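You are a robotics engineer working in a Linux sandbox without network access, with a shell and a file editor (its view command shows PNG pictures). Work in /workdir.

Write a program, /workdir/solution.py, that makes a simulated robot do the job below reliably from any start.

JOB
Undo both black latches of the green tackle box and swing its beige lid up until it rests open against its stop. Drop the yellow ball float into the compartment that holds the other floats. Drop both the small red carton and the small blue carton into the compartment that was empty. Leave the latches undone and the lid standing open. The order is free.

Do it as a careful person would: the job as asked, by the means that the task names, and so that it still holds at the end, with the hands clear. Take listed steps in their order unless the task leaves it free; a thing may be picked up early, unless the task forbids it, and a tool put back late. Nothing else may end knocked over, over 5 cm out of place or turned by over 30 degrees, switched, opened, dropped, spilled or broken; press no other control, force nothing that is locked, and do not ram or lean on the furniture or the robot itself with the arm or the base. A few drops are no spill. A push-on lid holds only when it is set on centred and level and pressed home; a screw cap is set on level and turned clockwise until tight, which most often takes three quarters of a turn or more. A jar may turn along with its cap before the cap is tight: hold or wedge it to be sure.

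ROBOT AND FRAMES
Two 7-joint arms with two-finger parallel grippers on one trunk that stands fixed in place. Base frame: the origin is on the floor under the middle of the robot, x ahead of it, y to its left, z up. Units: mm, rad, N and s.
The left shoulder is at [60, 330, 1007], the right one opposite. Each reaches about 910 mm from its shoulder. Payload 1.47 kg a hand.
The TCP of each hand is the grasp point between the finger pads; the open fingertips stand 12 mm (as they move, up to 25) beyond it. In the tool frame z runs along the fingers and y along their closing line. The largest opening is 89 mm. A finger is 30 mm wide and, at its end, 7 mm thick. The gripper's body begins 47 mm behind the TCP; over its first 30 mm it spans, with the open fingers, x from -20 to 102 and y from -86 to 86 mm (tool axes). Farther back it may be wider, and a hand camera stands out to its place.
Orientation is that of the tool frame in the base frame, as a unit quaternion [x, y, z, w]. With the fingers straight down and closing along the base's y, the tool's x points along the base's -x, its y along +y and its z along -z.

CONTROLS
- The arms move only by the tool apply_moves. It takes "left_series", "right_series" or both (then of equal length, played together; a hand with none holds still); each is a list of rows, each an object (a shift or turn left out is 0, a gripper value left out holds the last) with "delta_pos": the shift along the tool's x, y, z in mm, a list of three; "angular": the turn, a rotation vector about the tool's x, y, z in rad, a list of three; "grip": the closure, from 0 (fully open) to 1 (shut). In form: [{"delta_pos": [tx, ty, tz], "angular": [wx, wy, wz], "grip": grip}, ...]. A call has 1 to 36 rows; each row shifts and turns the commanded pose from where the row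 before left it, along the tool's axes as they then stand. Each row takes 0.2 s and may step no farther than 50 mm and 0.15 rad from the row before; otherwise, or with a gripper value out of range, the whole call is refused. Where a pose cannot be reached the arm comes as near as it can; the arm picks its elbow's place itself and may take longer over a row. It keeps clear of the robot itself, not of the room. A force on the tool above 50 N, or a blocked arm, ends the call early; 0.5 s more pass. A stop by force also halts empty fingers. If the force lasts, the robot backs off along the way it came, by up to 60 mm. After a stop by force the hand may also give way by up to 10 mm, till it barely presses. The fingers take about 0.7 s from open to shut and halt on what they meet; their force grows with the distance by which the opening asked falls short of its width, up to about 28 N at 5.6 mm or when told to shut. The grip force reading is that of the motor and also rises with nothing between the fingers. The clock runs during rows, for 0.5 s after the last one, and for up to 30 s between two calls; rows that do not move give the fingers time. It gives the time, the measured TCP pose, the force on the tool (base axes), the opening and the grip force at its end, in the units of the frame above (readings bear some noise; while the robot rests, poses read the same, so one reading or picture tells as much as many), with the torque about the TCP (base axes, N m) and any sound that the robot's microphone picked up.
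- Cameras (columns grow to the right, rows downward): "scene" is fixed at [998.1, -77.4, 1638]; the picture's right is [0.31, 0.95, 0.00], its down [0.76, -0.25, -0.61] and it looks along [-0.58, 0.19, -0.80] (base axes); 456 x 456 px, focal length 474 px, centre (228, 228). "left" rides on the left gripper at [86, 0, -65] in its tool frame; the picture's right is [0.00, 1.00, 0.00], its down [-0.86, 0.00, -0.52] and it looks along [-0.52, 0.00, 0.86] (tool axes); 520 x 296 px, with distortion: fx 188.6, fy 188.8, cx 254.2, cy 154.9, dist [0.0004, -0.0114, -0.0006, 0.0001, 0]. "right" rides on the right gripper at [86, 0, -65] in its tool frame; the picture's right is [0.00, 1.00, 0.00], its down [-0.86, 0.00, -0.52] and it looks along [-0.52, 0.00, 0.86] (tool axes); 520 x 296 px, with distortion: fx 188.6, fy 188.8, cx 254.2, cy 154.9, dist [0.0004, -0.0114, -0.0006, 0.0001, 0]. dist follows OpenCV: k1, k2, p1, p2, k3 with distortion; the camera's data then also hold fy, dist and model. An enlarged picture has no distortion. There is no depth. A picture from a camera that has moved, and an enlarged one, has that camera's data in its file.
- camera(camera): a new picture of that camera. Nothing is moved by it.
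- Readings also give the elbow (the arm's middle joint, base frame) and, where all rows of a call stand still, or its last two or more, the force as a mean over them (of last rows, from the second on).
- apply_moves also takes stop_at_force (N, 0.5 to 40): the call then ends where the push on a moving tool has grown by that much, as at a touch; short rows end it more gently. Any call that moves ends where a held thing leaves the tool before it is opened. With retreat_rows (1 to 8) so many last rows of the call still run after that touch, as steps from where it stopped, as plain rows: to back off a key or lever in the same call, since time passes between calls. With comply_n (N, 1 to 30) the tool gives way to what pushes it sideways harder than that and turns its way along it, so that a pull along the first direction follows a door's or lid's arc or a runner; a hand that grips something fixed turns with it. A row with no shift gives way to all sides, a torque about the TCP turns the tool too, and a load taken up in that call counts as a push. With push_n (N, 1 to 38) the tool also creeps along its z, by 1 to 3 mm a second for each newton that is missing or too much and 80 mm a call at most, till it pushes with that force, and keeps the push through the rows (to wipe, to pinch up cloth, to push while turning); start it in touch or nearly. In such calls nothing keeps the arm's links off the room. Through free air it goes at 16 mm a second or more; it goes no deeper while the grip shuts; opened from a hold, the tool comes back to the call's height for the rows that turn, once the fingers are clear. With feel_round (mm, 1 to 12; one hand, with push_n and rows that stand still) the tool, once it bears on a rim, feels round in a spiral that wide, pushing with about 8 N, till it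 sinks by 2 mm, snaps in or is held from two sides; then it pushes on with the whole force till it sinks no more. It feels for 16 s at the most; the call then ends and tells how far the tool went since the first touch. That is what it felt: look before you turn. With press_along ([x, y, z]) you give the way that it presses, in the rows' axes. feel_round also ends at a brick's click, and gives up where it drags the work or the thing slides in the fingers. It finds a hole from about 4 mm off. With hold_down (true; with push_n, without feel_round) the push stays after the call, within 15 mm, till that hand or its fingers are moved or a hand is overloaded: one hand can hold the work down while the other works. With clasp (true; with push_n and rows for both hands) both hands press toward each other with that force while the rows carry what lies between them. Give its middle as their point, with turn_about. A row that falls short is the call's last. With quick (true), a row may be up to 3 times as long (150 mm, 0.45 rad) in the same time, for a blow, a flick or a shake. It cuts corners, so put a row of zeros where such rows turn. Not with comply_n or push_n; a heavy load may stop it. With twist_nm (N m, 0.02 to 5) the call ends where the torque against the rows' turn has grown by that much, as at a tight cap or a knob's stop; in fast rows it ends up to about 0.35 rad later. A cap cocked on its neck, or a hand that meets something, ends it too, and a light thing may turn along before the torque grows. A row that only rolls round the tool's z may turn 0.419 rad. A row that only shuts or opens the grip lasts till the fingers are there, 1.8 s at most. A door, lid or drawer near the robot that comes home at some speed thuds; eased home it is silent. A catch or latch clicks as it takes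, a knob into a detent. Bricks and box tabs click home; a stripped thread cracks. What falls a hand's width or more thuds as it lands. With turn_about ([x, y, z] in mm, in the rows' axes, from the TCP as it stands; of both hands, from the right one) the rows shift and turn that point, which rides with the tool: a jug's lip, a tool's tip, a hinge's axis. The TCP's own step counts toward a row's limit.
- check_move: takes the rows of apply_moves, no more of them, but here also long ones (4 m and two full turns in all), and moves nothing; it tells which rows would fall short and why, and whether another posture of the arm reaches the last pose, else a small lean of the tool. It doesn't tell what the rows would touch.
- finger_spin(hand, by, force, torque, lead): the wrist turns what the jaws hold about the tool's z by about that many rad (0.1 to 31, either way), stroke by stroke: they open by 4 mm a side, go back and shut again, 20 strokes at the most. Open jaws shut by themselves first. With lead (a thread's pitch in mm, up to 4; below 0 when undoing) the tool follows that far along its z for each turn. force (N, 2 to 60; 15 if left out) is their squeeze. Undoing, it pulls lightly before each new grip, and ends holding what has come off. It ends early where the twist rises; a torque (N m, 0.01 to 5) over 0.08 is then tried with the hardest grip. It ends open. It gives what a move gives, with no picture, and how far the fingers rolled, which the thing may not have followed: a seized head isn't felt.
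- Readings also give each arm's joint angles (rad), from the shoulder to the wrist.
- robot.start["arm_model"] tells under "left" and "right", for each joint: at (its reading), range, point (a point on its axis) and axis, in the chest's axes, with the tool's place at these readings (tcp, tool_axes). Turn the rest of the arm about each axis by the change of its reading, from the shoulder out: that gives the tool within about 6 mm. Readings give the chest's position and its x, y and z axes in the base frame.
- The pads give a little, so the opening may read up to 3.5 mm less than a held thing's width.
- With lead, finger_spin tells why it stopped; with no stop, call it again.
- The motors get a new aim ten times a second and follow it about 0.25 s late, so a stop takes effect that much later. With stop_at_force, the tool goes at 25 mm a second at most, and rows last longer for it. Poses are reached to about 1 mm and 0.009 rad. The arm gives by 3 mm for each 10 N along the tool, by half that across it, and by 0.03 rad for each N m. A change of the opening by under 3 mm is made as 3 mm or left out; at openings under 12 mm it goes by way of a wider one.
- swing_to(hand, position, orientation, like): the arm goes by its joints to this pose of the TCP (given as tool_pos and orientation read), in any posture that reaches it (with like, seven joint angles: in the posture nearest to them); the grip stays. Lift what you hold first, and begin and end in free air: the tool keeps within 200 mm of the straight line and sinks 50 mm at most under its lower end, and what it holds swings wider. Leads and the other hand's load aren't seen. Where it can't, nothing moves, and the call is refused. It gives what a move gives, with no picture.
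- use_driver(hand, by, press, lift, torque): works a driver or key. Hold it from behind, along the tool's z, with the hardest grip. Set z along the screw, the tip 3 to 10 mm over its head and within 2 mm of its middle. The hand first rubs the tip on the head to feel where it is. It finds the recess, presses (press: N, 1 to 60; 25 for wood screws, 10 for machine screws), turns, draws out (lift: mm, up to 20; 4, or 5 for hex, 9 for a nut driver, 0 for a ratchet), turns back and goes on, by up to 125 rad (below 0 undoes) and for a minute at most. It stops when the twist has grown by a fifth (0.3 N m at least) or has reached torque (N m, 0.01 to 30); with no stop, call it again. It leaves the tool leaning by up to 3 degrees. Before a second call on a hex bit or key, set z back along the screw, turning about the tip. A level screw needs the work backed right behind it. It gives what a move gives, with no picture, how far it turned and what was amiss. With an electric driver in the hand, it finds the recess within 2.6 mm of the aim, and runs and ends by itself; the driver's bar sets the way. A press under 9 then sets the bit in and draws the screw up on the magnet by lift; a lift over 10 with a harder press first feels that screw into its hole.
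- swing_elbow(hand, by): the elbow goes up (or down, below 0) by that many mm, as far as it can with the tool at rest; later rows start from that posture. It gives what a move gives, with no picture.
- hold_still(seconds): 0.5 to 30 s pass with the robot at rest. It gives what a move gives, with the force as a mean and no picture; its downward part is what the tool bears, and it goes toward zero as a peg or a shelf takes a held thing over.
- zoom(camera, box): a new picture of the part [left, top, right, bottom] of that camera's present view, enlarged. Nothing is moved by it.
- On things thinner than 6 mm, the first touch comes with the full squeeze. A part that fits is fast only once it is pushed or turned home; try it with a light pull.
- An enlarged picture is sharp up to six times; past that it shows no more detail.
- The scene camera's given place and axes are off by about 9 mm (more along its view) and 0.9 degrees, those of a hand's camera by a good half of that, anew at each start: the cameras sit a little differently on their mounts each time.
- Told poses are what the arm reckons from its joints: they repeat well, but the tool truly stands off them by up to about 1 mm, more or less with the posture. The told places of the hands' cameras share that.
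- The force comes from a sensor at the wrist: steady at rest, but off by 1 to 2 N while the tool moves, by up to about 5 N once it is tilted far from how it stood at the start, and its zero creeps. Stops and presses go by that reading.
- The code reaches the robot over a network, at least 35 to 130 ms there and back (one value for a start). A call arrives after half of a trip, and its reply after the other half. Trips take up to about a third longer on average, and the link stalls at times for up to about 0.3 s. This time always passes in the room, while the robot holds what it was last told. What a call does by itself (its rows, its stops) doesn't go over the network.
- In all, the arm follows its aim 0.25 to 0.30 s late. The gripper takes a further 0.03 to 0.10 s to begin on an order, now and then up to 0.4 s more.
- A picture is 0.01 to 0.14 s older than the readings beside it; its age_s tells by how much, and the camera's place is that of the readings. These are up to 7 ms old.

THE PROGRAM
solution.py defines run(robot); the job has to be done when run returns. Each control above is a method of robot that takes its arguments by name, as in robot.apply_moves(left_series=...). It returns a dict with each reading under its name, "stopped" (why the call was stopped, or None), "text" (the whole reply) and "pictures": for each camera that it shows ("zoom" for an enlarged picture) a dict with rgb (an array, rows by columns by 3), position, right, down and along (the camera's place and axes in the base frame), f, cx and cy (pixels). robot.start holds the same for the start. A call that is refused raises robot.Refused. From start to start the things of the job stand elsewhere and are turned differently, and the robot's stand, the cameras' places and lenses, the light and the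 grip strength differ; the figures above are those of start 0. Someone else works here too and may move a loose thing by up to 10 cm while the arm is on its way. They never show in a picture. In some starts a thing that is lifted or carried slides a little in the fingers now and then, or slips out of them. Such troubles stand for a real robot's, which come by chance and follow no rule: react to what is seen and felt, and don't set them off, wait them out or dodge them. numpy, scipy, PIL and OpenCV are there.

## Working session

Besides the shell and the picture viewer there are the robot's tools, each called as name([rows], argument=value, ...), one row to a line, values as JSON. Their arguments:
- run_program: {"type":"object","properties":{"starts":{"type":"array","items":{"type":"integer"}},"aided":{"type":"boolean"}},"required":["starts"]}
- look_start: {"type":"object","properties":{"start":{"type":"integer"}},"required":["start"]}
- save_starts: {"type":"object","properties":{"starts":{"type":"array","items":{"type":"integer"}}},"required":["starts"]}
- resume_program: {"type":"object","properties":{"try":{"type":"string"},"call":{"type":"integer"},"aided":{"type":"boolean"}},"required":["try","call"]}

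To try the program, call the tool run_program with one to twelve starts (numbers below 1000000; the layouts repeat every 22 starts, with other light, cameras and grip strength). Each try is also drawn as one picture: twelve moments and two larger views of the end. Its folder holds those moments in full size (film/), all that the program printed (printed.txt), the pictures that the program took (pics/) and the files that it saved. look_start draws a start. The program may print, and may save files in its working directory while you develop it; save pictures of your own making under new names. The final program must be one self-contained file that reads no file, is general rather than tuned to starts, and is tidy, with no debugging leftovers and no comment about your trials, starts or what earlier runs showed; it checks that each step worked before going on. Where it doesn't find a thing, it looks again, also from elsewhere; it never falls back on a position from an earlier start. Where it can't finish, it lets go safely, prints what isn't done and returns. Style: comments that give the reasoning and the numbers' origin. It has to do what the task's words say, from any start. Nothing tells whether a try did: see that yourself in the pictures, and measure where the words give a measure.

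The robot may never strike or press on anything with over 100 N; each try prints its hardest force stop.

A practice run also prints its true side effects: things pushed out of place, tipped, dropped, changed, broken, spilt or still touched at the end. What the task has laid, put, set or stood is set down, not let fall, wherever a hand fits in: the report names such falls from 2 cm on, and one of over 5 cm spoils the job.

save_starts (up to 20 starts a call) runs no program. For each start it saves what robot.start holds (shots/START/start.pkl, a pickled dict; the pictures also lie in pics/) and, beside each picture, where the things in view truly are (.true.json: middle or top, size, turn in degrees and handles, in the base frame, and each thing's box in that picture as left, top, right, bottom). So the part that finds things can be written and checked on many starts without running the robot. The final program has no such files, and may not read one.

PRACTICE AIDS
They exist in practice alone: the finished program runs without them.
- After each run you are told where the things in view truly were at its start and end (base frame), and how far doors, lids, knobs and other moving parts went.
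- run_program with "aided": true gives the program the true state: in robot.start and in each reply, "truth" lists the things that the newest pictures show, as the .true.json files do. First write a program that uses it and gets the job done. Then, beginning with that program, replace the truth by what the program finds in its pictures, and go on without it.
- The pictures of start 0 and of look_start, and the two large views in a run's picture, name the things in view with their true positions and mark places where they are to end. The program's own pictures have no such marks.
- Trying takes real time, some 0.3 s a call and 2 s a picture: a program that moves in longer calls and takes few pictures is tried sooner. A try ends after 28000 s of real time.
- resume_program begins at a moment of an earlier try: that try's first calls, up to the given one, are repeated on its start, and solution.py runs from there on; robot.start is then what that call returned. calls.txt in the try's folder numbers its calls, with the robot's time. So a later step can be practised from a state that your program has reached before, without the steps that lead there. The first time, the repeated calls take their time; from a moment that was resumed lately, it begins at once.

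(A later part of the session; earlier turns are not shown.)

```bash
cd /workdir && cat src/b_vision.py
```

```text
# ------------------------------------------------------------------------------------- seeing
# Colours are judged by log(red / green) and log(blue / green), after a white balance on the
# grey room: shade does not change these. The limits lie about midway between the table (0, 0)
# and the colour, which is given beside each.

GLARE = 165  # the table stays darker than this grey level; a lamp's glare whites out any paint


def beige(red, blue):  # (0.0, -0.17)
    return (np.abs(red) < 0.11) & (blue < -0.08) & (blue > -0.35)


def green(red, blue):  # (-0.25, -0.15)
    return (red < -0.10) & (blue < 0.06)


def yellow(red, blue):  # (0.1, -1.6)
    return (np.abs(red) < 0.3) & (blue < -0.6)


def carton_red(red, blue):  # (0.9, -0.15), paler where the white print blurs into it
    return (red > 0.33) & (blue > -0.55)


def carton_blue(red, blue):  # (-0.7, 0.5)
    return (red < -0.2) & (blue > 0.17)


def float_paint(red, blue):  # any strong warm colour: red, orange, yellow
    return red - blue > 0.6


def tints(rgb):
    logs = np.log(rgb + 7.0)  # the offset keeps the grain of black pixels from counting as colour
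    return logs[..., 0] - logs[..., 1], logs[..., 2] - logs[..., 1]


class Eye:
    """What is learnt about one camera: its colour cast and how it sits on its mount."""

    def __init__(self, data):
        rgb = data["rgb"].reshape(-1, 3).astype(float)
        rgb = rgb[(rgb.min(1) > 30) & (rgb.max(1) < 245)]
        self.white = np.median(rgb / rgb[:, 1:2], axis=0)
        self.mount = np.zeros(6)  # shift and turn in the camera's own axes
        self.doubt = 10.0  # how far a sight line may be off at the fingers


class Picture:
    def __init__(self, data, eye, screens=()):
        """screens: solids that ride with the camera and hide part of the room."""
        self.eye, self.screens = eye, list(screens)
        self.rgb = (data["rgb"] / eye.white).astype(np.float32)
        self.told = Frame(data["position"], np.column_stack([data["right"], data["down"], data["along"]]))
        self.focal = np.array([data["f"], data.get("fy", data["f"])])
        self.centre = np.array([data["cx"], data["cy"]]) - 0.5  # as an array index
        self.dist = np.array(data.get("dist", np.zeros(5)), float)

    def camera(self, mount=None):
        mount = self.eye.mount if mount is None else mount
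        return self.told @ Frame(mount[:3], turn(*mount[3:]))

    def pixels(self, points, mount=None):
        local = self.camera(mount).into(points)
        # The lens formula holds only near the field of view; clipped points still land outside it.
        x, y = (np.clip(local[..., i] / np.maximum(local[..., 2], 1.0), -1.7, 1.7) for i in (0, 1))
        k1, k2, p1, p2, k3 = self.dist
        r = x * x + y * y
        gain = 1 + r * (k1 + r * (k2 + r * k3))
        bent = np.stack([x * gain + 2 * p1 * x * y + p2 * (r + 2 * x * x),
                         y * gain + 2 * p2 * x * y + p1 * (r + 2 * y * y)], -1)
        return bent * self.focal + self.centre

    def on_plane(self, pixels, height):
        """Where the sight lines through these pixels meet a level plane."""
        pixels = np.asarray(pixels, float)
        bent = ((pixels - self.centre) / self.focal).reshape(-1, 1, 2)
        flat = cv2.undistortPoints(bent, np.eye(3), self.dist).reshape(pixels.shape)
        camera = self.camera()
        rays = np.concatenate([flat, np.ones_like(flat[..., :1])], -1) @ camera.axes.T
        return camera.place + rays * (height - camera.place[2]) / np.minimum(rays[..., 2:], -1e-3)

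    def sees(self, points, solids=()):
        pixels = self.pixels(points)
        seen = np.all((pixels > 1) & (pixels < np.array(self.rgb.shape[1::-1]) - 2), axis=-1)
        for solid in self.screens:
            seen &= ~solid.hides(self.camera().place, points, self.eye.doubt)
        for solid in solids:
            seen &= ~solid.hides(self.camera().place, points, 0.5)
        return seen

    def colours(self, points):
        """The colours at a two-dimensional array of points."""
        return cv2.remap(self.rgb, self.pixels(points).astype(np.float32), None, cv2.INTER_LINEAR)

    def votes(self, points, colour, solids=()):
        """1 where a point has the colour, -1 where it has not, 0 where it cannot be seen."""
        return np.where(colour(*tints(self.colours(points))), 1.0, -1.0) * self.sees(points, solids)


def plane(xs, ys, height):
    """A two-dimensional array of points; rows follow x."""
    x, y = np.meshgrid(xs, ys, indexing="ij")
    return np.stack([x, y, np.full(x.shape, float(height))], -1)


def box_top(is_open):
    """The colour that the box shows from above, and at what height."""
    return (green, RIM) if is_open else (beige, LID_TOP)


def search_box(pictures, table_heights, is_open):
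    """The box's rough frame, or None: the best box-sized rectangle in a view from above."""
    colour, rise = box_top(is_open)
    cell, band = 5.0, 20.0
    xs, ys = np.arange(300, 1000, cell), np.arange(-600, 600, cell)  # all that the arms reach
    around = plane(np.arange(-200, 201, cell), np.arange(-200, 201, cell), 0)
    best, best_score = None, 0.4  # a perfect match scores 1
    for table in table_heights:
        votes = sum(picture.votes(plane(xs, ys, table + rise), colour) for picture in pictures)
        votes = np.sign(votes).astype(np.float32)
        for heading in range(-40, 41, 4):
            beyond = (np.abs(around @ turn(z=heading))[..., :2] - (HALF_DEPTH, HALF_WIDTH)).max(-1)
            inside, ring = beyond < 0, (beyond >= 0) & (beyond < band)
            scores = cv2.filter2D(votes, -1, (inside / inside.sum() - ring / ring.sum()) / 2)
            i, j = np.unravel_index(scores.argmax(), scores.shape)
            if scores[i, j] > best_score:
                best, best_score = level(xs[i], ys[j], table, heading), scores[i, j]
    return best


def outline_marks(picture, frame, is_open, reach):
    """Short pieces of the box's outline, and where the picture shows each of them.

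    The outline is that of the lid or, once that is up, of the green body. Returns the pieces'
    middles (box frame), the pixels, the outward directions in the picture and how many pieces
    are in view. reach is how many pixels to either side are searched.
    """
    along = np.arange(-135.0, 136, 15)
    front = along[(is_open | (np.abs(along) > 40)) & (np.abs(np.abs(along) - LATCH_Y) > 27)]  # no tab or latch
    back = [] if is_open else along  # the foot of the open lid would be taken for the back rim
    pieces = np.array([(HALF_DEPTH, y, 1, 0) for y in back] + [(-HALF_DEPTH, y, -1, 0) for y in front]
                      + [(x, side * HALF_WIDTH, 0, side) for x in np.arange(-67.5, 68, 15) for side in (1, -1)])
    # A side that faces the camera adds its lower edge to the outline, any other its upper one.
    facing = np.sum((frame.into(picture.camera().place)[:2] - pieces[:, :2]) * pieces[:, 2:], axis=1) > 0
    low, high = (0.0, RIM) if is_open else (RIM, LID_TOP)
    middles = np.column_stack([pieces[:, :2], np.where(facing, low, high)])
    ways = np.column_stack([-pieces[:, 3], pieces[:, 2], np.zeros(len(pieces))])
    points = frame.out(middles[:, None] + ways[:, None] * np.linspace(-7, 7, 9)[:, None])
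    pixels, seen = picture.pixels(points), picture.sees(points).all(1)
    normals = (pixels[:, -1] - pixels[:, 0])[:, ::-1] * (1, -1)
    normals /= np.linalg.norm(normals, axis=1, keepdims=True) + 1e-9
    normals *= np.sign(np.sum((pixels[:, 4] - picture.pixels(frame.place + high * UP)) * normals, 1))[:, None]

    offsets = np.arange(-reach - 3, reach + 3.1, 0.25)
    across = (pixels[:, :, None] + normals[:, None, None] * offsets[:, None])[..., ::-1]
    profiles = np.stack([map_coordinates(picture.rgb[..., c], np.moveaxis(across, -1, 0), mode="nearest").mean(1)
                         for c in range(3)], -1)
    if is_open:  # shadows and inner edges have more contrast than the outline, but no change of tint
        slopes = -gaussian_filter1d(profiles[..., 1] - profiles[..., 0], 4, axis=1, order=1)
    elif reach > 2:  # far off, only the lid's own colour tells its edge from others
        slopes = -gaussian_filter1d(profiles[..., 1] - profiles[..., 2], 4, axis=1, order=1)
    else:  # close by, the whole contrast is sharper
        slopes = np.linalg.norm(gaussian_filter1d(profiles, 2, axis=1, order=1), axis=-1)
    slopes, offsets = slopes[:, 12:-12], offsets[12:-12]
    found = offsets[slopes.argmax(1)]
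    good = seen & (np.abs(found) < reach) & (slopes.max(1) > 0.25)  # a grey level per pixel
    return middles[good], (pixels[:, 4] + normals * found[:, None])[good], normals[good], seen.sum()


def fit_box(pictures, guess, is_open, calibrate=False):
    """The box's frame to about a millimetre, or None if the outline is not where guessed.

    With calibrate, the table's height and the cameras' mounts are fitted too: a mount error
    turns with the hand, so pictures from different sides tell it apart from the box's place.
    """
    eyes = list({id(picture.eye): picture.eye for picture in pictures}.values())
    values = np.concatenate([guess.place, [guess.heading()]] + [eye.mount for eye in eyes])
    mount_spread = np.tile([6, 6, 6, 0.6, 0.6, 0.6], len(eyes))  # from the robot's data sheet
    free = np.arange(len(values)) if calibrate else np.array([0, 1, 3])

    def misses(trial):
        values[free] = trial
        frame, mounts = level(*values[:4]), values[4:].reshape(-1, 6)
        return [np.sum((picture.pixels(frame.out(middles), mounts[eyes.index(picture.eye)]) - found) * normals, 1)
                for picture, (middles, found, normals, _) in zip(pictures, marks)]

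    for reach in (14, 8, 4, 2, 1.5):
        marks = [outline_marks(picture, level(*values[:4]), is_open, reach) for picture in pictures]
        if sum(len(mark[0]) for mark in marks) < 12:
            return None
        best = least_squares(lambda trial: np.concatenate(misses(trial) + [0.3 * values[4:] / mount_spread]),
                             values[free], loss="soft_l1", f_scale=0.4).x
        agree = np.abs(np.concatenate(misses(best))) < 1.0
        for eye, mount in zip(eyes, values[4:].reshape(-1, 6)):
            eye.mount = mount.copy()
    frame, (colour, rise) = level(*values[:4]), box_top(is_open)
    top = frame.out(plane(np.arange(-75, 76, 10), np.arange(-145, 146, 10), rise))
    on_ends = np.abs(np.concatenate([mark[0][:, 1] for mark in marks])) == HALF_WIDTH
    if (sum(picture.votes(top, colour).sum() for picture in pictures) > 0
            and agree.sum() > 0.6 * sum(mark[3] for mark in marks)
            and min(sum(agree & on_ends), sum(agree & ~on_ends)) >= 5):
        return frame
    return None


def box_has_moved(picture, box):
    """Whether the open box's green fits its silhouette better a little to one side."""
    cell = 3.0
    points = box.frame.out(plane(np.arange(-250, 251, cell), np.arange(-320, 321, cell), RIM))
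    votes, eye = picture.votes(points, green), picture.camera().place

    def area(shift):
        return cell ** 2 * votes[box.body().hides(eye - shift, eye - shift + 10 * (points - eye), 0)].sum()

    best = max(area(np.array([x, y, 0])) for x, y in product(range(-24, 25, 12), repeat=2))
    return best - area(np.zeros(3)) > 400  # a strip of 4 by 50, which counts twice


def covered(picture, solids):
    """The pixels that these solids would cover."""
    canvas = np.zeros(picture.rgb.shape[:2], np.uint8)
    for solid in solids:
        hull = cv2.convexHull(np.rint(picture.pixels(solid.corners()) * 16).astype(np.int32))
        cv2.fillConvexPoly(canvas, hull, 1, shift=4)
    return canvas > 0


def best_angle(picture, votes, solids_at, angles):
    """The angle at which a hinged part would cover the most votes."""
    return angles[np.argmax([votes[covered(picture, solids_at(angle))].sum() for angle in angles])]


def lid_angle(picture, box):
    rows, columns = picture.rgb.shape[:2]
    pixels = plane(np.arange(rows), np.arange(columns), 0)[..., 1::-1]
    clear = picture.sees(picture.on_plane(pixels, box.frame.place[2]))
    votes = np.where(beige(*tints(cv2.blur(picture.rgb, (3, 3)))), 1, -1) * clear
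    return best_angle(picture, votes, box.lid_solids, np.arange(0.0, 115))


def latch_angle(picture, box, side):
    """A latch shows against the box by its lack of colour. Against the table it is about 0.4 times
    as bright, but shadows and its own sheen make that the weaker evidence."""
    ahead = box.frame.out(plane(np.arange(-150, -90, 3), side * LATCH_Y + np.arange(-70, 70, 3), 0))
    table = picture.colours(ahead).mean(2)[picture.sees(ahead)]
    if not len(table):
        return box.latches[side]
    light, tint = picture.rgb.mean(2), tints(picture.rgb)
    grey = ~green(*tint) & ~beige(*tint) & (light < GLARE)
    votes = np.where(covered(picture, [box.body(), box.lid_solids(box.lid)[0]]),
                     np.where(grey, 1.0, -1.0), np.where(light < 0.7 * np.median(table), 0.4, -0.4))
    return best_angle(picture, votes, lambda angle: box.latch_solids(side, angle), np.arange(0, LATCH_STOP + 1, 5))


class Thing:
    """A loose thing: its colour, the ways it can lie, and where it was last seen or put."""

    def __init__(self, name, colour, shapes):
        self.name, self.colour, self.shapes = name, colour, shapes
        self.solid = None
        self.match = 0.0  # how well a picture has confirmed that solid


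BALL_RADIUS, BALL_STEM = 15.0, 7.0  # the floats, as measured; the stem stands along a float's z
BALL = [Solid(Frame(), (0, 0, 0), BALL_RADIUS)]
CARTON = [Solid(Frame(), half) for half in ((26, 18, 10), (26, 10, 18), (18, 10, 26))]  # 52 x 36 x 20
SPHERE = Solid(Frame(), (0, 0, 0), 1.0).surface(0.1)


def stem_of(ball):
    return Solid(ball.frame @ Frame((0, 0, BALL_RADIUS + BALL_STEM - 4)), (0, 0, 0), 4.0)


def blobs(picture, thing, table):
    """The places of patches that have a thing's colour and roughly its size."""
    mask = cv2.morphologyEx(thing.colour(*tints(picture.rgb)).astype(np.uint8), cv2.MORPH_CLOSE, np.ones((3, 3)))
    size = 2 * np.linalg.norm(thing.shapes[0].half) + 2 * thing.shapes[0].radius
    places = []
    for contour in cv2.findContours(mask, cv2.RETR_EXTERNAL, cv2.CHAIN_APPROX_SIMPLE)[0]:
        middle, radius = cv2.minEnclosingCircle(contour)
        place = picture.on_plane(middle, table + 12)
        across = 2 * radius * picture.camera().into(place)[2] / picture.focal[0]
        if radius > 2 and 0.45 * size < across < 1.8 * size and picture.sees(place):
            places.append(place)
    return places


class Patch:
    """A thing's patch of colour round a point, against which outlines are tried."""

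    CELL, CELLS = 0.6, 200  # a square of 120 mm that faces the camera

    def __init__(self, picture, colour, point, box=None):
        self.eye = picture.camera().place
        sight = point - self.eye
        self.depth = np.linalg.norm(sight)
        self.face = Frame(self.eye, Rotation.align_vectors([sight], [UP])[0].as_matrix())
        steps = (np.arange(self.CELLS) - self.CELLS / 2) * self.CELL
        points = self.face.out(plane(steps, steps, self.depth))
        colours, in_view = picture.colours(points), picture.sees(points)
        if box and colour is carton_red:  # the red floats would pass for part of the carton
            for ball in box.float_solids():
                in_view &= ~self.outline(ball.frame.place + (BALL_RADIUS + 3) * SPHERE)
        # Only what lies nearer than the thing can hide it.
        upper = self.eye + (points - self.eye) * (point[2] + 5 - self.eye[2]) / (points[..., 2:] - self.eye[2])
        self.seen = in_view & picture.sees(upper, box.solids() if box else ()) & (colours.mean(-1) < GLARE)
        painted = (colour(*tints(colours)) & in_view).astype(np.uint8)
        painted = cv2.morphologyEx(painted, cv2.MORPH_OPEN, np.ones((3, 3)))
        labels = cv2.connectedComponents(cv2.dilate(painted, np.ones((7, 7))))[1] * painted
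        near = np.hypot(*np.meshgrid(steps, steps)) < 24
        counts = np.bincount(labels[near], minlength=2)[1:]
        cells = np.argwhere(labels == 1 + counts.argmax())
        self.middle = self.face.out([*(cells.mean(0) - self.CELLS / 2) * self.CELL, self.depth]) if len(cells) else None
        # Wood and cork pass for red and yellow at a stretch; a part of the true paint passes even if paled.
        paled = colour(*((1.0 if colour is carton_blue else 0.6) * tint for tint in tints(colours)))
        self.vivid = len(cells) > 0 and paled[tuple(cells.T)].mean() > 0.2
        self.seen |= painted > 0
        self.filled = self.fill(cells) & self.seen  # the things are convex: this closes up their print

    def fill(self, cells):
        canvas = np.zeros((self.CELLS, self.CELLS), np.uint8)
        if len(cells):
            cv2.fillConvexPoly(canvas, cv2.convexHull(np.rint(cells[:, ::-1] * 16).astype(np.int32)), 1, shift=4)
        return canvas > 0

    def outline(self, points):
        local = self.face.into(points)
        return self.fill(local[:, :2] / local[:, 2:] * self.depth / self.CELL + self.CELLS / 2)

    def lacks(self, points):
        """The share of these points' outline that is in plain view and yet bare."""
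        outline = self.outline(points)
        return np.count_nonzero(outline & self.seen & ~self.filled) / (np.count_nonzero(outline) + 1)

    def match(self, solid):
        """Overlap over union between the patch and a thing that lies like this, 0 to 1."""
        outline = self.outline(paint(solid, self.eye))
        # What is hidden counts a little against it: a mere corner is no good evidence.
        union = np.count_nonzero((outline | self.filled) & self.seen) + 0.25 * np.count_nonzero(outline & ~self.seen)
        return np.count_nonzero(outline & self.filled) / (union + 1)

    def centred(self, solid):
        """The solid shifted on its level so that its paint lies behind the patch's middle."""
        middle, sight = paint(solid, self.eye).mean(0), self.middle - self.eye
        return solid.within(Frame(self.eye + sight * (middle[2] - self.eye[2]) / sight[2] - middle))


def paint(solid, eye):
    """Points whose outline is that of a thing's coloured part. A float is white below its equator."""
    if not solid.radius:
        return solid.corners()
    view = eye - solid.frame.place
    cap = solid.radius * SPHERE[(SPHERE @ solid.frame.axes[:, 2] >= 0) & (SPHERE @ view > solid.radius)]
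    stem = stem_of(solid)
    stem = stem.frame.place - solid.frame.place + stem.radius * SPHERE[::40]
    return solid.frame.place + np.concatenate([cap, stem[stem @ view > -12 * np.linalg.norm(view)]])


def climb(score, steps):
    """The small values that score best, and that score."""
    start = np.zeros(len(steps))
    found = minimize(lambda values: -score(values), start, method="Nelder-Mead",
                     options={"initial_simplex": np.vstack([start, np.diag(steps)]), "xatol": 0.2, "fatol": 0.002})
    return found.x, -found.fun


def settle(patches, solid):
    """Shift and turn a solid till it matches best: (match, solid). With one picture it stays
    on its level; several also give its height and, for a carton, its tilt."""
    steps = np.array([3, 3, 3, 20, 20, 0] if solid.radius else [3, 3, 3, 10, 10, 6])
    if len(patches) == 1:
        steps[[2] if solid.radius else [2, 3, 4]] = 0

    def moved(values):
        change = np.zeros(6)
        change[steps > 0] = values
        return solid.moved(change[:3], change[3:])

    def score(values):  # the small cost leaves it upright unless the pictures show otherwise
        trial = moved(values)
        return np.mean([patch.match(trial) for patch in patches]) - 0.001 * min(trial.tilt(), 25)

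    values, match = climb(score, steps[steps > 0])
    return match, moved(values)


CARTON_TURNS = [turn(z=heading) for heading in range(0, 180, 10)]
BALL_TURNS = [turn(z=heading) @ turn(y=tilt)  # upright, or rolled over until the stem props it
              for tilt, step in ((0, 360), (55, 60), (105, 30), (130, 30)) for heading in range(0, 360, step)]


def first_fits(patch, thing, ground):
    """(match, solid) for each way in which a thing could lie on the ground to give this patch."""
    fits = []
    for shape in thing.shapes if patch.vivid else ():
        place = (*patch.middle[:2], ground + shape.half[2] + shape.radius)
        starts = [patch.centred(shape.within(Frame(place, axes))) for axes in (BALL_TURNS if shape.radius else CARTON_TURNS)]
        best = sorted(starts, key=patch.match)
        fits += [settle([patch], solid) for solid in ([starts[0], *best[-2:]] if shape.radius else best[-1:])]
    return fits


def fit_thing(pictures, thing, point, box):
    """How a thing lies near a point: how well that matches the pictures, and its solid."""
    patches = [Patch(picture, thing.colour, point, box) for picture in pictures]
    fits = [fit for patch in patches for fit in first_fits(patch, thing, box.ground_at(point))]
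    if len(patches) > 1:  # twice, as a search in six dimensions tends to halt early
        fits = [settle(patches, settle(patches, solid)[1]) for _, solid in fits]
    return max(fits, key=lambda fit: fit[0], default=(0.0, None))


def is_gone(picture, thing, box):
    """Whether a thing's place is plainly bare."""
    patch = Patch(picture, thing.colour, thing.solid.frame.place, box)
    return patch.lacks(paint(thing.solid, patch.eye)) > 0.7


def sightings(picture, thing, box):
    """(match, solid) for all that looks like the thing within the arms' reach, the best first."""
    places = [place for place in blobs(picture, thing, box.frame.place[2])
              if 300 < place[0] < 900 and abs(place[1]) < 700]
    fits = [fit_thing([picture], thing, place, box) for place in places]
    return sorted((fit for fit in fits if fit[0] > 0), key=lambda fit: -fit[0])


def fit_load(picture, thing, pose, load):
    """How a thing sits between the pads now: how well that matches, and its solid in the tool frame.

    Flat pads leave it free only to slide along them and to tilt about the closing line.
    """
    patch = Patch(picture, thing.colour, pose.out(load.frame.place))

    def slid(values):
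        return load.moved((values[0], 0, values[1]), (0, values[2], 0))

    def score(values):  # the small cost leaves alone what the picture does not show
        cost = 0.006 * np.linalg.norm(values[:2]) + (0.0006 if load.radius else 0.002) * abs(values[2])
        return patch.match(slid(values).within(pose)) - cost

    values, match = climb(score, (4, 4, 25 if load.radius else 8))
    return match, slid(values)


def bay_contents(picture, box, bay):
    """The floats in a compartment as solids, and the share of its floor that is not bare."""
    xs, ys = np.arange(-BAY_HALF[0], BAY_HALF[0] + 1), bay + np.arange(-BAY_HALF[1], BAY_HALF[1] + 1)
    inner = box.frame.out(plane(xs[6:-6], ys[6:-6], FLOOR + 5))
    bare = picture.votes(inner, green, box.wall_solids())
    taken = cv2.morphologyEx((bare < 0).astype(np.uint8), cv2.MORPH_OPEN, np.ones((5, 5)))

    points = box.frame.out(plane(xs, ys, FLOOR + BALL_RADIUS))
    painted = (picture.votes(points, float_paint, box.wall_solids()) > 0).astype(np.float32)
    disc = cv2.getStructuringElement(cv2.MORPH_ELLIPSE, (int(2 * BALL_RADIUS) + 1,) * 2).astype(np.float32)
    floats = []
    while True:
        cover = cv2.filter2D(painted, -1, disc / disc.sum(), borderType=cv2.BORDER_CONSTANT)
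        if cover.max() < 0.4:  # a float on its side still shows half a disc of paint
            return floats, taken.sum() / max(1, np.count_nonzero(bare))
        row, column = np.unravel_index(cover.argmax(), cover.shape)
        cv2.circle(painted, (int(column), int(row)), int(BALL_RADIUS) + 5, 0, -1)
        _, solid = fit_thing([picture], Thing("float", float_paint, BALL), points[row, column], box)
        if solid is not None:
            floats.append(solid)
```

```bash
cd /workdir && cat src/c_hand.py
```

```text
# ------------------------------------------------------------------------------------ the arms

MAX_ROWS, ROW_STEP, ROW_TURN = 36, 45.0, 8.0  # a little under the limits of apply_moves
CARRY_STEP = 25.0  # 125 mm a second: what slips out at this speed is not flung far
ELBOW_UP = [0, -0.2, 0, 2.0, 0, 1.5, -2.3]  # joint angles (rad) of an arm that lies in an upright plane
SQUEEZE = 5.0  # the opening asked lies this far under a thing's width: 12 N on a carton, of 28 in full
TOUCH = 3.0  # the least push that stands clear of the force reading's 1 to 2 N of error


class Dropped(Trouble):
    """What the hand held has left it."""


def tool_axes(spin, lean=(0.0, 0.0)):
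    """Fingers down, spun about the vertical, then leant so that they point along lean (x, y)."""
    return turn(x=lean[1], y=-lean[0]) @ turn(z=spin) @ DOWN


class Hand:
    def __init__(self, robot, name):
        self.robot, self.name = robot, name
        self.side = 1 if name == "left" else -1
        self.shoulder = np.add(robot.start["chest position"], robot.start["arm_model"][name]["point"][0])
        # At rest the hand is clear of the other arm and the table, and the wrist is well off its stop.
        self.rest = Frame(self.shoulder + (340, 0, 100), tool_axes(45 * self.side))
        self.eye = Eye(robot.start["pictures"][name])
        self.load = None  # the solid that it holds, in the tool frame
        self.read(robot.start)
        self.aim = self.pose  # rows count from the commanded pose, which is not reported

    def read(self, reply):
        axes = Rotation.from_quat(reply[self.name + "_orientation"]).as_matrix()
        self.pose = Frame(reply[self.name + "_tool_pos"], axes)
        self.opening = reply[self.name + "_gripper_width"]
        self.joints = reply[self.name + "_joint angles"]

    def send(self, rows, **how):
        reply = self.robot.apply_moves(**{self.name + "_series": rows}, **how)
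        self.read(reply)
        return reply["stopped"]

    def unfold(self):
        """Go to rest with the elbow up."""
        try:
            self.read(self.robot.swing_to(hand=self.name, position=self.rest.place.tolist(), like=ELBOW_UP,
                                          orientation=Rotation.from_matrix(self.rest.axes).as_quat().tolist()))
            self.aim = self.pose
        except self.robot.Refused:
            self.move(self.rest)

    def is_twisted(self):
        """Whether the upper arm is tipped backward and turned aside, as at the start or after long
        spins. From there the first joint meets its stop before the hand gets across the middle."""
        return self.joints[1] < -0.2 and abs(self.joints[0]) > 0.9

    def solids(self):
        return [solid.within(self.pose) for solid in finger_solids(self.opening) + HAND_BODY]

    def points(self, opening=None):
        cloud = hand_points(round(self.opening if opening is None else opening))
        return cloud if self.load is None else np.concatenate([cloud, self.load.surface(6)])

    def attitude(self, axes):
        """Lean (x, y) and spin as tool_axes takes them. The spin is counted within the wrist's own
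        range (see least_spin), so that a turn from one attitude to another never crosses its stop."""
        flat = axes[:2, 2]
        lean = flat / (np.linalg.norm(flat) + 1e-12) * np.degrees(np.arccos(np.clip(-axes[2, 2], -1, 1)))
        spin = Frame(axes=turn(x=lean[1], y=-lean[0]).T @ axes @ DOWN).heading()
        middle = 120 * self.side
        return np.array([*lean, (spin - middle + 180) % 360 - 180 + middle])

    def outward(self, point):
        """The level direction from the shoulder; fingers that lean this way reach farther."""
        way = (point - self.shoulder)[:2]
        return way / np.linalg.norm(way)

    def least_spin(self, places):
        """By the arm's model, the wrist is 7 degrees from its stop when the hand's camera is on the
        shoulder's side. From there the left hand spins to the left, the right one to the right."""
        way = places - self.shoulder
        return self.side * np.degrees(np.arctan2(way[..., 1], way[..., 0])) + 5

    def may_reach(self, places, axes):
        """A quick guess, which check_move has to confirm. By the arm's model the wrist lies 247
        behind the TCP and 76 to the side, and 649 from the shoulder at the most."""
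        wrist = places - 247 * axes[:, 2] - self.shoulder
        along = wrist @ axes[:, 2]
        across = np.linalg.norm(wrist - along[..., None] * axes[:, 2], axis=-1)
        spun = self.side * self.attitude(axes)[2] - self.least_spin(places)
        return (np.hypot(along, across - 76) < 636) & (spun > 0) & (spun < 270)

    def steps(self, way, step, swing):
        """The poses from the present aim through those of way, in steps of at most this size."""
        poses = [self.aim]
        for goal in way:
            start, first = poses[-1].place, self.attitude(poses[-1].axes)
            shift, change = goal.place - start, self.attitude(goal.axes) - first
            count = max(np.linalg.norm(shift) / step, (np.hypot(*change[:2]) + abs(change[2])) / swing)
            for share in np.linspace(0, 1, int(count) + 2)[1:]:
                *lean, spin = first + share * change
                poses.append(Frame(start + share * shift, tool_axes(spin, lean)))
        return poses

    def rows(self, way, step, swing):
        poses = self.steps(way, step, swing)
        moves = [before.inverse() @ after for before, after in zip(poses, poses[1:])]
        return [{"delta_pos": move.place.tolist(), "angular": Rotation.from_matrix(move.axes).as_rotvec().tolist()}
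                for move in moves]

    def reaches(self, *way):
        rows = self.rows(way, 250, 30)
        try:
            return "every row is in reach" in self.robot.check_move(**{self.name + "_series": rows})["text"]
        except self.robot.Refused:
            return False

    def move(self, *way, step=ROW_STEP, opening=None, touch=None):
        """Go through these poses. Returns whether a push of touch newtons ended the move."""
        rows = self.rows(way, min(step, CARRY_STEP) if self.load else step, ROW_TURN)
        if opening is not None:
            rows[0]["grip"] = float(np.clip(1 - opening / FULL_OPENING, 0, 1))
        how = {} if touch is None else {"stop_at_force": touch}
        for first in range(0, len(rows), MAX_ROWS):
            stopped = self.send(rows[first:first + MAX_ROWS], **how)
            if stopped:
                break
        off = np.linalg.norm(self.pose.place - way[-1].place)
        arrived = not stopped and off < 2.5 and angle_between(self.pose.axes, way[-1].axes) < 1.2
        self.aim = way[-1] if arrived else self.pose
        if stopped and "left the tool" in stopped:
            raise Dropped(f"it slipped out of the {self.name} hand")
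        if stopped and (touch is None or "as much as was asked" not in stopped):
            raise Trouble(f"the {self.name} arm was stopped: {stopped}")
        if not stopped and off > 45:  # less than that is the give of an arm that has been pressing
            raise Trouble(f"the {self.name} arm fell {off:.0f} mm short")
        return bool(stopped)

    def grip(self, opening):
        self.send([{"grip": float(np.clip(1 - opening / FULL_OPENING, 0, 1))}])

    def pinches(self, width):
        """Whether fingers that were told to squeeze a thing of this width have halted on it, or on its stem."""
        return width - SQUEEZE + 1.5 < self.opening < width + BALL_STEM + 2

    def photo(self, others=()):
        data = self.robot.camera(camera=self.name)["pictures"][self.name]
        fingers = [solid.within(self.pose) for solid in finger_solids(self.opening)]
        return Picture(data, self.eye, fingers + list(others))

    def viewpoint(self, target, distance, spin, lean):
        """The pose that shows a target in the part of the picture above the fingers, which is
        about 20 degrees off their direction."""
        axes = tool_axes(spin, lean)
        return Frame(target - axes @ (turn(y=-20) @ UP * distance + CAMERA_PLACE), axes)


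# ------------------------------------------------------------------------- choosing the grips

ROOMY, TIGHT = 8.0, 2.0  # clearances: places are known to about 2 mm, so 8 is as good as any
RELEASE = 8.0  # how far the fingers open to let go
SKIM, CARRY_RISE = 12.0, RIM + 20  # how high the underside of a load stays over the table, and over the box


def cheapest_first(options, judge):
    """Yield results in order of cost, judging no more options than needed.

    options are (cost, arguments); judge(*arguments) gives (further cost, result) or None.
    """
    heap = [(cost, number, False, arguments) for number, (cost, arguments) in enumerate(options)]
    heapq.heapify(heap)
    while heap:
        cost, number, judged, item = heapq.heappop(heap)
        if judged:
            yield item
        elif verdict := judge(*item):
            heapq.heappush(heap, (cost + verdict[0], number, True, verdict[1]))


def cramp(gap):
    """The cost of a narrow clearance; one unit of cost is about 8 degrees of lean."""
    return np.where(gap < TIGHT, np.inf, 1.5 * np.maximum(0, ROOMY - gap))


class Grasp:
    def __init__(self, pose, width, opening, way_out):
        self.pose, self.width, self.opening, self.way_out = pose, width, opening, way_out
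        self.ready = pose.backed(60)

    def shift(self, by):
        self.pose, self.way_out = self.pose.shifted(by), [pose.shifted(by) for pose in self.way_out]


def way_out_from(solid, box):
    """The shifts that lift a thing to the carrying height, out from under a latch if need be."""
    column = solid.surface(6) + np.arange(0, 60, 6)[:, None, None] * UP
    latches = [part for side, angle in box.latches.items() for part in box.latch_solids(side, angle)]
    out = np.zeros(3)
    while box.bay_at(solid.frame.place) is None and min(part.distance(column + out).min() for part in latches) < 4:
        out -= 5 * box.frame.axes[:, 0]
    top = out + (box.frame.place[2] + CARRY_RISE - solid.surface(6)[:, 2].min()) * UP
    return [out + 3 * UP, top] if out.any() else [top]


def grasps(hand, solid, box, space):
    """Ways to grip a thing, the plainest and roomiest first."""
    size = solid.half + solid.radius
    ground = box.ground_at(solid.frame.place)
    shifts = way_out_from(solid, box)
    sweep = np.concatenate([np.linspace(a, b, 8) for a, b in zip([np.zeros(3)] + shifts, shifts)])

    def judge(flat, width, stem, pitch, roll, slide, slack, shallow):
        axes = flat @ turn(y=pitch) @ turn(x=roll)
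        shut, wide = round(width + abs(stem)), round(width + abs(stem) + 2 * slack)
        # The tips go 10 mm past the thing's middle, but stay 3.5 mm off the ground.
        pose = Frame(solid.frame.place + flat @ (slide, stem / 2, 0), axes).backed(tip_length(shut) - 10 + shallow)
        short = max(0, (ground + 3.5 - pose.out(hand_points(shut))[:, 2].min()) / -axes[2, 2])
        pose = pose.backed(short)
        if short + shallow > (6 if solid.radius else 13) or not hand.may_reach(pose.place, axes):
            return None
        way_in = pose.out(hand_points(wide)) - np.arange(0, 61, 12)[:, None, None] * axes[:, 2]
        gap = min(space.gap(way_in).min(), space.gap(pose.out(hand_points(shut)) + sweep[:, None]).min())
        if gap < TIGHT:
            return None
        return float(cramp(gap)), Grasp(pose, width, wide, [pose.shifted(shift) for shift in shifts])

    options = []
    for spin in range(0, 360, 15 if solid.radius else 90):
        flat = (box.frame if solid.radius else solid.frame).axes @ turn(z=spin) @ DOWN
        length, width = 2 * (size[:2] if spin % 180 == 0 else size[1::-1])
        stem = 0.0  # how far a fallen float's stem stands out toward the one pad or the other
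        if solid.radius:
            reach = (stem_of(solid).surface(2) - solid.frame.place) @ flat[:, 1]
            stem = max(reach.max() - solid.radius, 0) + min(reach.min() + solid.radius, 0)
        plain = abs(hand.attitude(flat)[2] - 90 * hand.side) / 120 + width / 16 + abs(stem) / 2
        slides = [slide for slide in (0, 6, -6, 12, -12) if abs(slide) <= length / 2 - 9]
        for pitch, roll, slide, slack, shallow in product((0, 12, -12, 24, -24, 36, -36), (0, 15, -15), slides, (9, 5),
                                                          (0,) if solid.radius else (0, 10)):
            cost = plain + abs(pitch) / 8 + abs(roll) / 4 + abs(slide) / 3 + (9 - slack) * 0.75 + shallow / 2
            options.append((cost, (flat, width, stem, pitch, roll, slide, slack, shallow)))
    return cheapest_first(options, judge)


def landings(hand, load, width, box, bay, space, leave_room):
    """Poses in which to let go of a load in a compartment, the best first.

    The open linkage is wider than a compartment, so the fingers must close roughly along it.
    Walls and neighbours all stand on the floor: where the last pose is clear, so is the way down.
    With leave_room the load goes to the far end, since another is to follow.
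    """
    spots = plane(np.arange(-64, 65, 4), bay + np.arange(-32, 33, 4), FLOOR).reshape(-1, 3)
    wish = 0.13 * (64 - spots[:, 0]) if leave_room else 0.005 * np.abs(spots[:, 0])
    spots = box.frame.out(spots)
    upright = load.frame.axes.T  # tool axes in which the load stands level
    if load.radius and upright[2, 2] > -0.85:  # a float that had fallen over stays so
        upright = DOWN
    surface, fingers = load.surface(6) - load.frame.place, hand_points(round(width + RELEASE)) - load.frame.place

    def judge(spin, lean, fall):
        axes = turn(x=lean[1], y=-lean[0]) @ turn(z=spin) @ upright
        body, cloud = surface @ axes.T, fingers @ axes.T
        middles = spots + (fall - min(body[:, 2].min(), cloud[:, 2].min() - 2)) * UP
        places = middles - axes @ load.frame.place
        cost = np.where(hand.may_reach(places, axes), wish, np.inf)
        gap = space.gap(middles[:, None] + body)
        fit = np.isfinite(cost + cramp(gap))
        gap[fit] = np.minimum(gap[fit], space.gap(middles[fit, None] + cloud))
        cost += cramp(gap) - 0.05 * gap + 0.05 * Space.FAR
        return (cost.min(), Frame(places[cost.argmin()], axes)) if np.isfinite(cost.min()) else None

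    ways = [hand.outward(spots.mean(0)), *(box.frame.axes[:2, :2] @ way for way in ((1, 0), (0, 1), (0, -1)))]
    leans = [np.zeros(2)] + [way * angle for way in ways for angle in (8, 16, 24)]
    along = box.frame.heading() + 90 * hand.side - hand.attitude(upright)[2]
    options = [(abs(skew) / 30 + np.linalg.norm(lean) / 8 + (fall - 1) / 4, (along + skew, lean, fall))
               for skew, lean, fall in product(range(-45, 46, 15), leans, (1, 7, 13))]
    return cheapest_first(options, judge)
```

```bash
cd /workdir && cat -n src/d_job.py | sed -n 1,290p
```

```text
     1	# ------------------------------------------------------------------------------------- the job
     2	
     3	SURE, LIKELY = 0.86, 0.6  # matches: a clear view of the right thing scores about 0.95
     4	HOLD_DOWN = 30.0  # the box slides at under 3 N, a latch takes up to ten times that
     5	LATCH_UNDONE = 60.0  # a latch clears the lid from about 20 degrees on
     6	LID_OPEN = LID_STOP - 8  # a picture gives the lid's angle to about 4 degrees
     7	TRIES = 6
     8	
     9	
    10	def standing(solid):
    11	    """A ball, to a hand that comes from above, is a round-topped post with a stem."""
    12	    if not solid.radius:
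    13	        return [solid]
    14	    return [Solid(solid.frame.shifted(-10 * UP), (0, 0, 10), solid.radius + 0.5),
    15	            Solid(solid.frame.shifted(solid.radius * UP), (0, 0, BALL_STEM - 4), 4)]
    16	
    17	
    18	def apart(solid, other):
    19	    """How far the corners of one estimate of a thing lie from those of another."""
    20	    if solid.radius:
    21	        return np.linalg.norm(solid.frame.place - other.frame.place)
    22	    return np.linalg.norm(solid.corners()[:, None] - other.corners(), axis=-1).min(1).max()
    23	
    24	
    25	class Job:
    26	    def __init__(self, robot):
    27	        self.robot = robot
    28	        self.hands = {1: Hand(robot, "left"), -1: Hand(robot, "right")}
    29	        self.scene_eye = Eye(robot.start["pictures"]["scene"])
    30	        self.box = None
    31	        self.floats = []  # the solids of the floats that were in the box
    32	        self.things = [Thing("yellow float", yellow, BALL), Thing("blue carton", carton_blue, CARTON),
    33	                       Thing("red carton", carton_red, CARTON)]
    34	        self.bays = {}  # the compartment that each thing is to go into
    35	
    36	    # ---- getting about
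    37	
    38	    def space(self, but=None):
    39	        solids = self.floats + [thing.solid for thing in self.things if thing is not but and thing.solid]
    40	        return Space(self.box.frame, self.box.solids() + [part for solid in solids for part in standing(solid)])
    41	
    42	    def route(self, hand, goal, opening=None):
    43	        """The lowest way to a pose that is clear and in reach, or None."""
    44	        space, frame = self.space(), self.box.frame
    45	        points = np.concatenate([hand.points(opening), hand.points()])
    46	
    47	        def aloft(pose, height, limit):
    48	            x, y, z = frame.into(pose.place)
    49	            return Frame(frame.out((min(x, limit), y, max(z, height))), pose.axes)
    50	
    51	        # If the straight way is blocked: higher, and drawn back from the open lid.
    52	        ways = [[goal]] + [[aloft(hand.aim, height, np.inf), aloft(hand.aim, height, limit),
    53	                            aloft(goal, height, limit), aloft(goal, height, np.inf), goal]
    54	                           for height in (0, 150, 220, 300) for limit in (np.inf, -20, -80)]
    55	        for way in ways:
    56	            gaps = space.gap(np.array([pose.out(points) for pose in hand.steps(way, 12, 6)]))
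    57	            if gaps.min() > min(12, gaps[0], gaps[-1]) - 1.5 and hand.reaches(*way):
    58	                return way
    59	        return None
    60	
    61	    def follow(self, hand, way, opening=None):
    62	        """Each leg is a call of its own, as the arm would cut the corners between them."""
    63	        for pose in way:
    64	            if np.linalg.norm(pose.place - hand.aim.place) > 0.5 or pose is way[-1]:
    65	                hand.move(pose, opening=opening)
    66	
    67	    def travel(self, hand, goal, opening=None):
    68	        way = self.route(hand, goal, opening)
    69	        if way is None:
    70	            raise Trouble(f"the {hand.name} hand has no clear way")
    71	        self.follow(hand, way, opening)
    72	
    73	    def park(self, hand):
    74	        if np.linalg.norm(hand.pose.place - hand.rest.place) > 20:
    75	            self.travel(hand, hand.rest)
    76	            hand.unfold()
    77	
    78	    def look(self, hand, target, distance, spin=0.0, lean=(0.0, 0.0), opening=FULL_OPENING, others=()):
    79	        """A picture of a target, leaning farther out if the view asked for is out of reach."""
    80	        space = self.space()
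    81	        spin = hand.side * max(hand.side * (spin + self.box.frame.heading()), hand.least_spin(target) + 15)
    82	        for more in (0, 8, 16, 24, 32):
    83	            pose = hand.viewpoint(target, distance, spin, lean + more * hand.outward(target))
    84	            if hand.may_reach(pose.place, pose.axes) and space.gap(pose.out(hand.points(opening))) > 12:
    85	                way = self.route(hand, pose, opening)
    86	                if way is not None:
    87	                    self.follow(hand, way, opening)
    88	                    return hand.photo(others)
    89	        raise Trouble(f"the {hand.name} hand cannot get a view")
    90	
    91	    def near_hand(self, point):
    92	        """The hand on a point's side, ready for work, with the other one out of the way."""
    93	        side = 1 if point[1] > 0 else -1
    94	        self.park(self.hands[-side])
    95	        if self.hands[side].is_twisted():
    96	            self.park(self.hands[side])
    97	        return self.hands[side]
    98	
    99	    # ---- finding the box
   100	
   101	    def find_box(self):
   102	        """Find the shut box roughly from afar, then calibrate both hand cameras on its lid."""
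   103	        pictures = [Picture(self.robot.start["pictures"][hand.name], hand.eye, hand.solids()[:10])
   104	                    for hand in self.hands.values()]
   105	        for ahead in (460, 540, 380):
   106	            frame = search_box(pictures, range(660, 881, 20), False)  # any height of a work table
   107	            for hand in self.hands.values():
   108	                hand.unfold()
   109	            if frame is not None:
   110	                self.box = Box(frame)
   111	                views = [picture for hand in self.hands.values() for picture in self.lid_views(hand)]
   112	                frame = search_box(views, frame.place[2] + np.arange(-60, 61, 10), False)
   113	                if frame is not None and self.calibrate(views, frame):
   114	                    for picture in pictures + views:
   115	                        self.note_things(picture, self.things)
   116	                    return
   117	            for hand in self.hands.values():
   118	                hand.move(Frame((ahead, 180 * hand.side, hand.rest.place[2]), DOWN))
   119	            pictures = [hand.photo() for hand in self.hands.values()]
   120	        raise Trouble("the tackle box was not found")
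   121	
   122	    def lid_views(self, hand):
   123	        """Three views with the hand spun and leant differently: fewer leave the height open."""
   124	        self.park(self.hands[-hand.side])
   125	        target = self.box.frame.out((-10, 0, LID_TOP))
   126	        return [self.look(hand, target, distance, spin * hand.side, (ahead, aside * hand.side))
   127	                for distance, spin, ahead, aside in ((270, 0, 25, 0), (310, 75, -9, -34), (300, 170, 42, 0))]
   128	
   129	    def calibrate(self, views, guess):
   130	        frame = fit_box(views, guess, False, calibrate=True)
   131	        eyes = [hand.eye for hand in self.hands.values()]
   132	        # Mounts are off by about 6 mm each way; four times that means that edges were mistaken.
   133	        good = frame is not None and all(np.abs(eye.mount[:3]).max() < 24 for eye in eyes)
   134	        for eye in eyes:
   135	            if good:
   136	                eye.doubt = 3.0
   137	            else:
   138	                eye.mount = np.zeros(6)
   139	        if good:
   140	            self.box.frame = frame
   141	        return good
   142	
   143	    def move_box(self, frame):
   144	        """Note a new place of the box and of what lies in it."""
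   145	        shift = frame @ self.box.frame.inverse()
   146	        self.floats = [solid.within(shift) for solid in self.floats]
   147	        for thing in self.things:
   148	            if thing.solid and self.box.bay_at(thing.solid.frame.place) is not None:
   149	                thing.solid = thing.solid.within(shift)
   150	        self.box.frame = frame
   151	
   152	    def measure_box(self, picture):
   153	        """Bring the box's place, lid and latches up to date. Returns whether it was seen."""
   154	        box = self.box
   155	        was_open = box.lid > 45
   156	        for is_open, anew in product((was_open, not was_open), (False, True)):
   157	            guess = search_box([picture], [box.frame.place[2]], is_open) if anew else box.frame
   158	            frame = guess and fit_box([picture], guess, is_open)
   159	            if frame:
   160	                self.move_box(frame)
   161	                box.lid = lid_angle(picture, box) if is_open else 0.0
   162	                box.latches = {side: latch_angle(picture, box, side) for side in box.latches}
   163	                return True
   164	        return False
   165	
   166	    def inspect_box(self, hand, aside=0.0, opening=FULL_OPENING, others=()):
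   167	        """Look at the box from the front, which shows the latches and the lid, shut or open."""
   168	        for distance, lean in ((280, 18), (360, 8), (340, 30)):
   169	            target = self.box.frame.out((-25, aside, RIM))
   170	            if self.measure_box(self.look(hand, target, distance, 0, lean * hand.outward(target), opening, others)):
   171	                return
   172	        raise Trouble("the tackle box is no longer to be seen")
   173	
   174	    # ---- opening the box
   175	
   176	    def open_box(self):
   177	        box = self.box
   178	        self.inspect_box(self.near_hand(box.frame.place))
   179	        for _ in range(TRIES + 4):
   180	            shut = [side for side, angle in box.latches.items() if angle < LATCH_UNDONE]
   181	            try:
   182	                if box.lid > 80:
   183	                    self.push_lid()
   184	                    if box.lid > LID_OPEN:
   185	                        return
   186	                elif shut and box.lid < 5:
   187	                    self.undo_latch(shut[0])
   188	                else:
   189	                    self.raise_lid()
   190	            except Trouble as trouble:
   191	                print(f"trying again, since {trouble}")
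   192	                self.inspect_box(self.near_hand(box.frame.place))
   193	        raise Trouble("the box would not open")
   194	
   195	    def undo_latch(self, side):
   196	        """The far hand pins the box down by its lid while the near hand pulls the latch off."""
   197	        hook, holder = self.hands[side], self.hands[-side]
   198	        self.park(hook)
   199	        # Shut fingertips press behind the latch; the hand leans back to its own side to leave room.
   200	        axes = self.box.frame.axes @ tool_axes(-200 * side, (14, 38 * side))
   201	        press = Frame(self.box.frame.out((30, side * (LATCH_Y - 40), LID_TOP + 5)), axes).backed(tip_length(0))
   202	        self.travel(holder, press.shifted(50 * UP), opening=0)
   203	        try:
   204	            holder.move(press.shifted(10 * UP))
   205	            if not holder.move(press.shifted(-10 * UP), touch=TOUCH):
   206	                raise Trouble("the lid was not under the hand")
   207	            holder.send([{}] * 6, push_n=HOLD_DOWN, hold_down=True, press_along=(axes.T @ -UP).tolist())
   208	            holder.aim = holder.pose
   209	            for pull in range(3):
   210	                self.inspect_box(hook, 50 * side, 0, holder.solids())
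   211	                if self.box.latches[side] >= LATCH_UNDONE or pull == 2:
   212	                    break
   213	                self.pull_latch(hook, side, lower=0.7 * pull)
   214	        finally:
   215	            holder.move(holder.aim.shifted(70 * UP))  # up to 30 of that only takes the push off
   216	        self.park(holder)
   217	        self.inspect_box(hook)
   218	
   219	    def pull_latch(self, hand, side, lower):
   220	        """Drag the shut fingertips over the lid against the latch's cap, then fold it down."""
   221	        axes = self.box.frame.axes @ tool_axes(0, (15, 0))
   222	
   223	        def corner_at(x, z):  # the tips' lowest corner, 15 to the side of their middle
   224	            point = self.box.frame.out((x, side * LATCH_Y, z))
   225	            return Frame(point - 15 * axes[:, 0], axes).backed(tip_length(0))
   226	
   227	        self.travel(hand, corner_at(-60, LID_TOP + 30), opening=0)
   228	        try:
   229	            hand.move(corner_at(-60, LID_TOP + 7))
   230	            if not hand.move(corner_at(-60, LID_TOP - 10), touch=2.0):
   231	                raise Trouble("the lid was not under the hand")
   232	            # The cap stands only 5 above the lid, so the height is taken from the touch.
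   233	            lid = LID_TOP + hand.pose.place[2] - corner_at(-60, LID_TOP).place[2]
   234	            height = lid + 0.5 - lower
   235	            hand.move(corner_at(-64, height), corner_at(-113, height), step=4, touch=38)
   236	            if hand.pose.place[0] < corner_at(-108, height).place[0]:
   237	                hand.move(corner_at(-128, lid - 16), step=4, touch=10)  # the cap's edge at its stop
   238	        finally:
   239	            hand.move(hand.aim.shifted(60 * UP))
   240	
   241	    def raise_lid(self):
   242	        """Pinch the lid's tab by its sides, on which it can pivot, and carry it round the hinge."""
   243	        box = self.box
   244	        hand = self.near_hand(box.frame.place)
   245	
   246	        def pinch(angle):
   247	            # The pads stay within about 45 degrees of the tab, else their corners meet the lid.
   248	            axes = box.frame.axes @ tool_axes(0, (45 - 0.3 * max(0, angle - 60), 0))
   249	            # The arc shrinks by 2.5: too wide an arc would lift the light box and let it slide.
   250	            reach = TAB_REACH - 2.5 * (angle - start) / 90
   251	            return Frame(box.hinge(angle).out((-reach, 0, 5)), axes).backed(tip_length(TAB_WIDTH))
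   252	
   253	        start, upright = box.lid, LID_STOP - 7  # past its balance, short of the stop, where the box would tip
   254	        arc = [pinch(angle) for angle in np.linspace(start, upright, 22)]
   255	        self.travel(hand, arc[0].backed(45), opening=TAB_WIDTH + 18)
   256	        if not hand.reaches(*arc[::3]):
   257	            raise Trouble("the lid's arc is out of reach")
   258	        try:
   259	            hand.move(arc[0].backed(25))
   260	            if hand.move(arc[0], touch=TOUCH):
   261	                raise Trouble("the fingers met something beside the tab")
   262	            hand.grip(TAB_WIDTH - 4)
   263	            if abs(hand.opening - TAB_WIDTH) > 2.5:
   264	                raise Trouble("the tab was missed")
   265	            box.lid = upright
   266	            hand.move(*arc[1:], touch=25)
   267	        finally:
   268	            hand.grip(TAB_WIDTH + 18)
   269	            hand.move(hand.aim.backed(60))
   270	        self.inspect_box(hand)
   271	
   272	    def push_lid(self):
   273	        """Ease the upright lid against its stop with the shut fingertips."""
   274	        box = self.box
   275	        hand = self.near_hand(box.frame.place)
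   276	        axes = box.frame.axes @ tool_axes(0, (45, 0))
   277	
   278	        def corner_at(angle):  # the tips' foremost corner on the lid's inner face
   279	            return Frame(box.hinge(angle).out((-150, 0, 0)) + 15 * axes[:, 0], axes).backed(tip_length(0))
   280	
   281	        ready = corner_at(box.lid - 12)
   282	        self.travel(hand, ready, opening=0)
   283	        hand.move(corner_at(LID_STOP + 1.2), touch=10)  # 3 mm more cover the error of the box's place
   284	        box.lid = LID_STOP
   285	        hand.move(ready, step=8)
   286	        self.inspect_box(hand)
   287	
   288	    # ---- sorting the things in
   289	
   290	    def read_bays(self):
```

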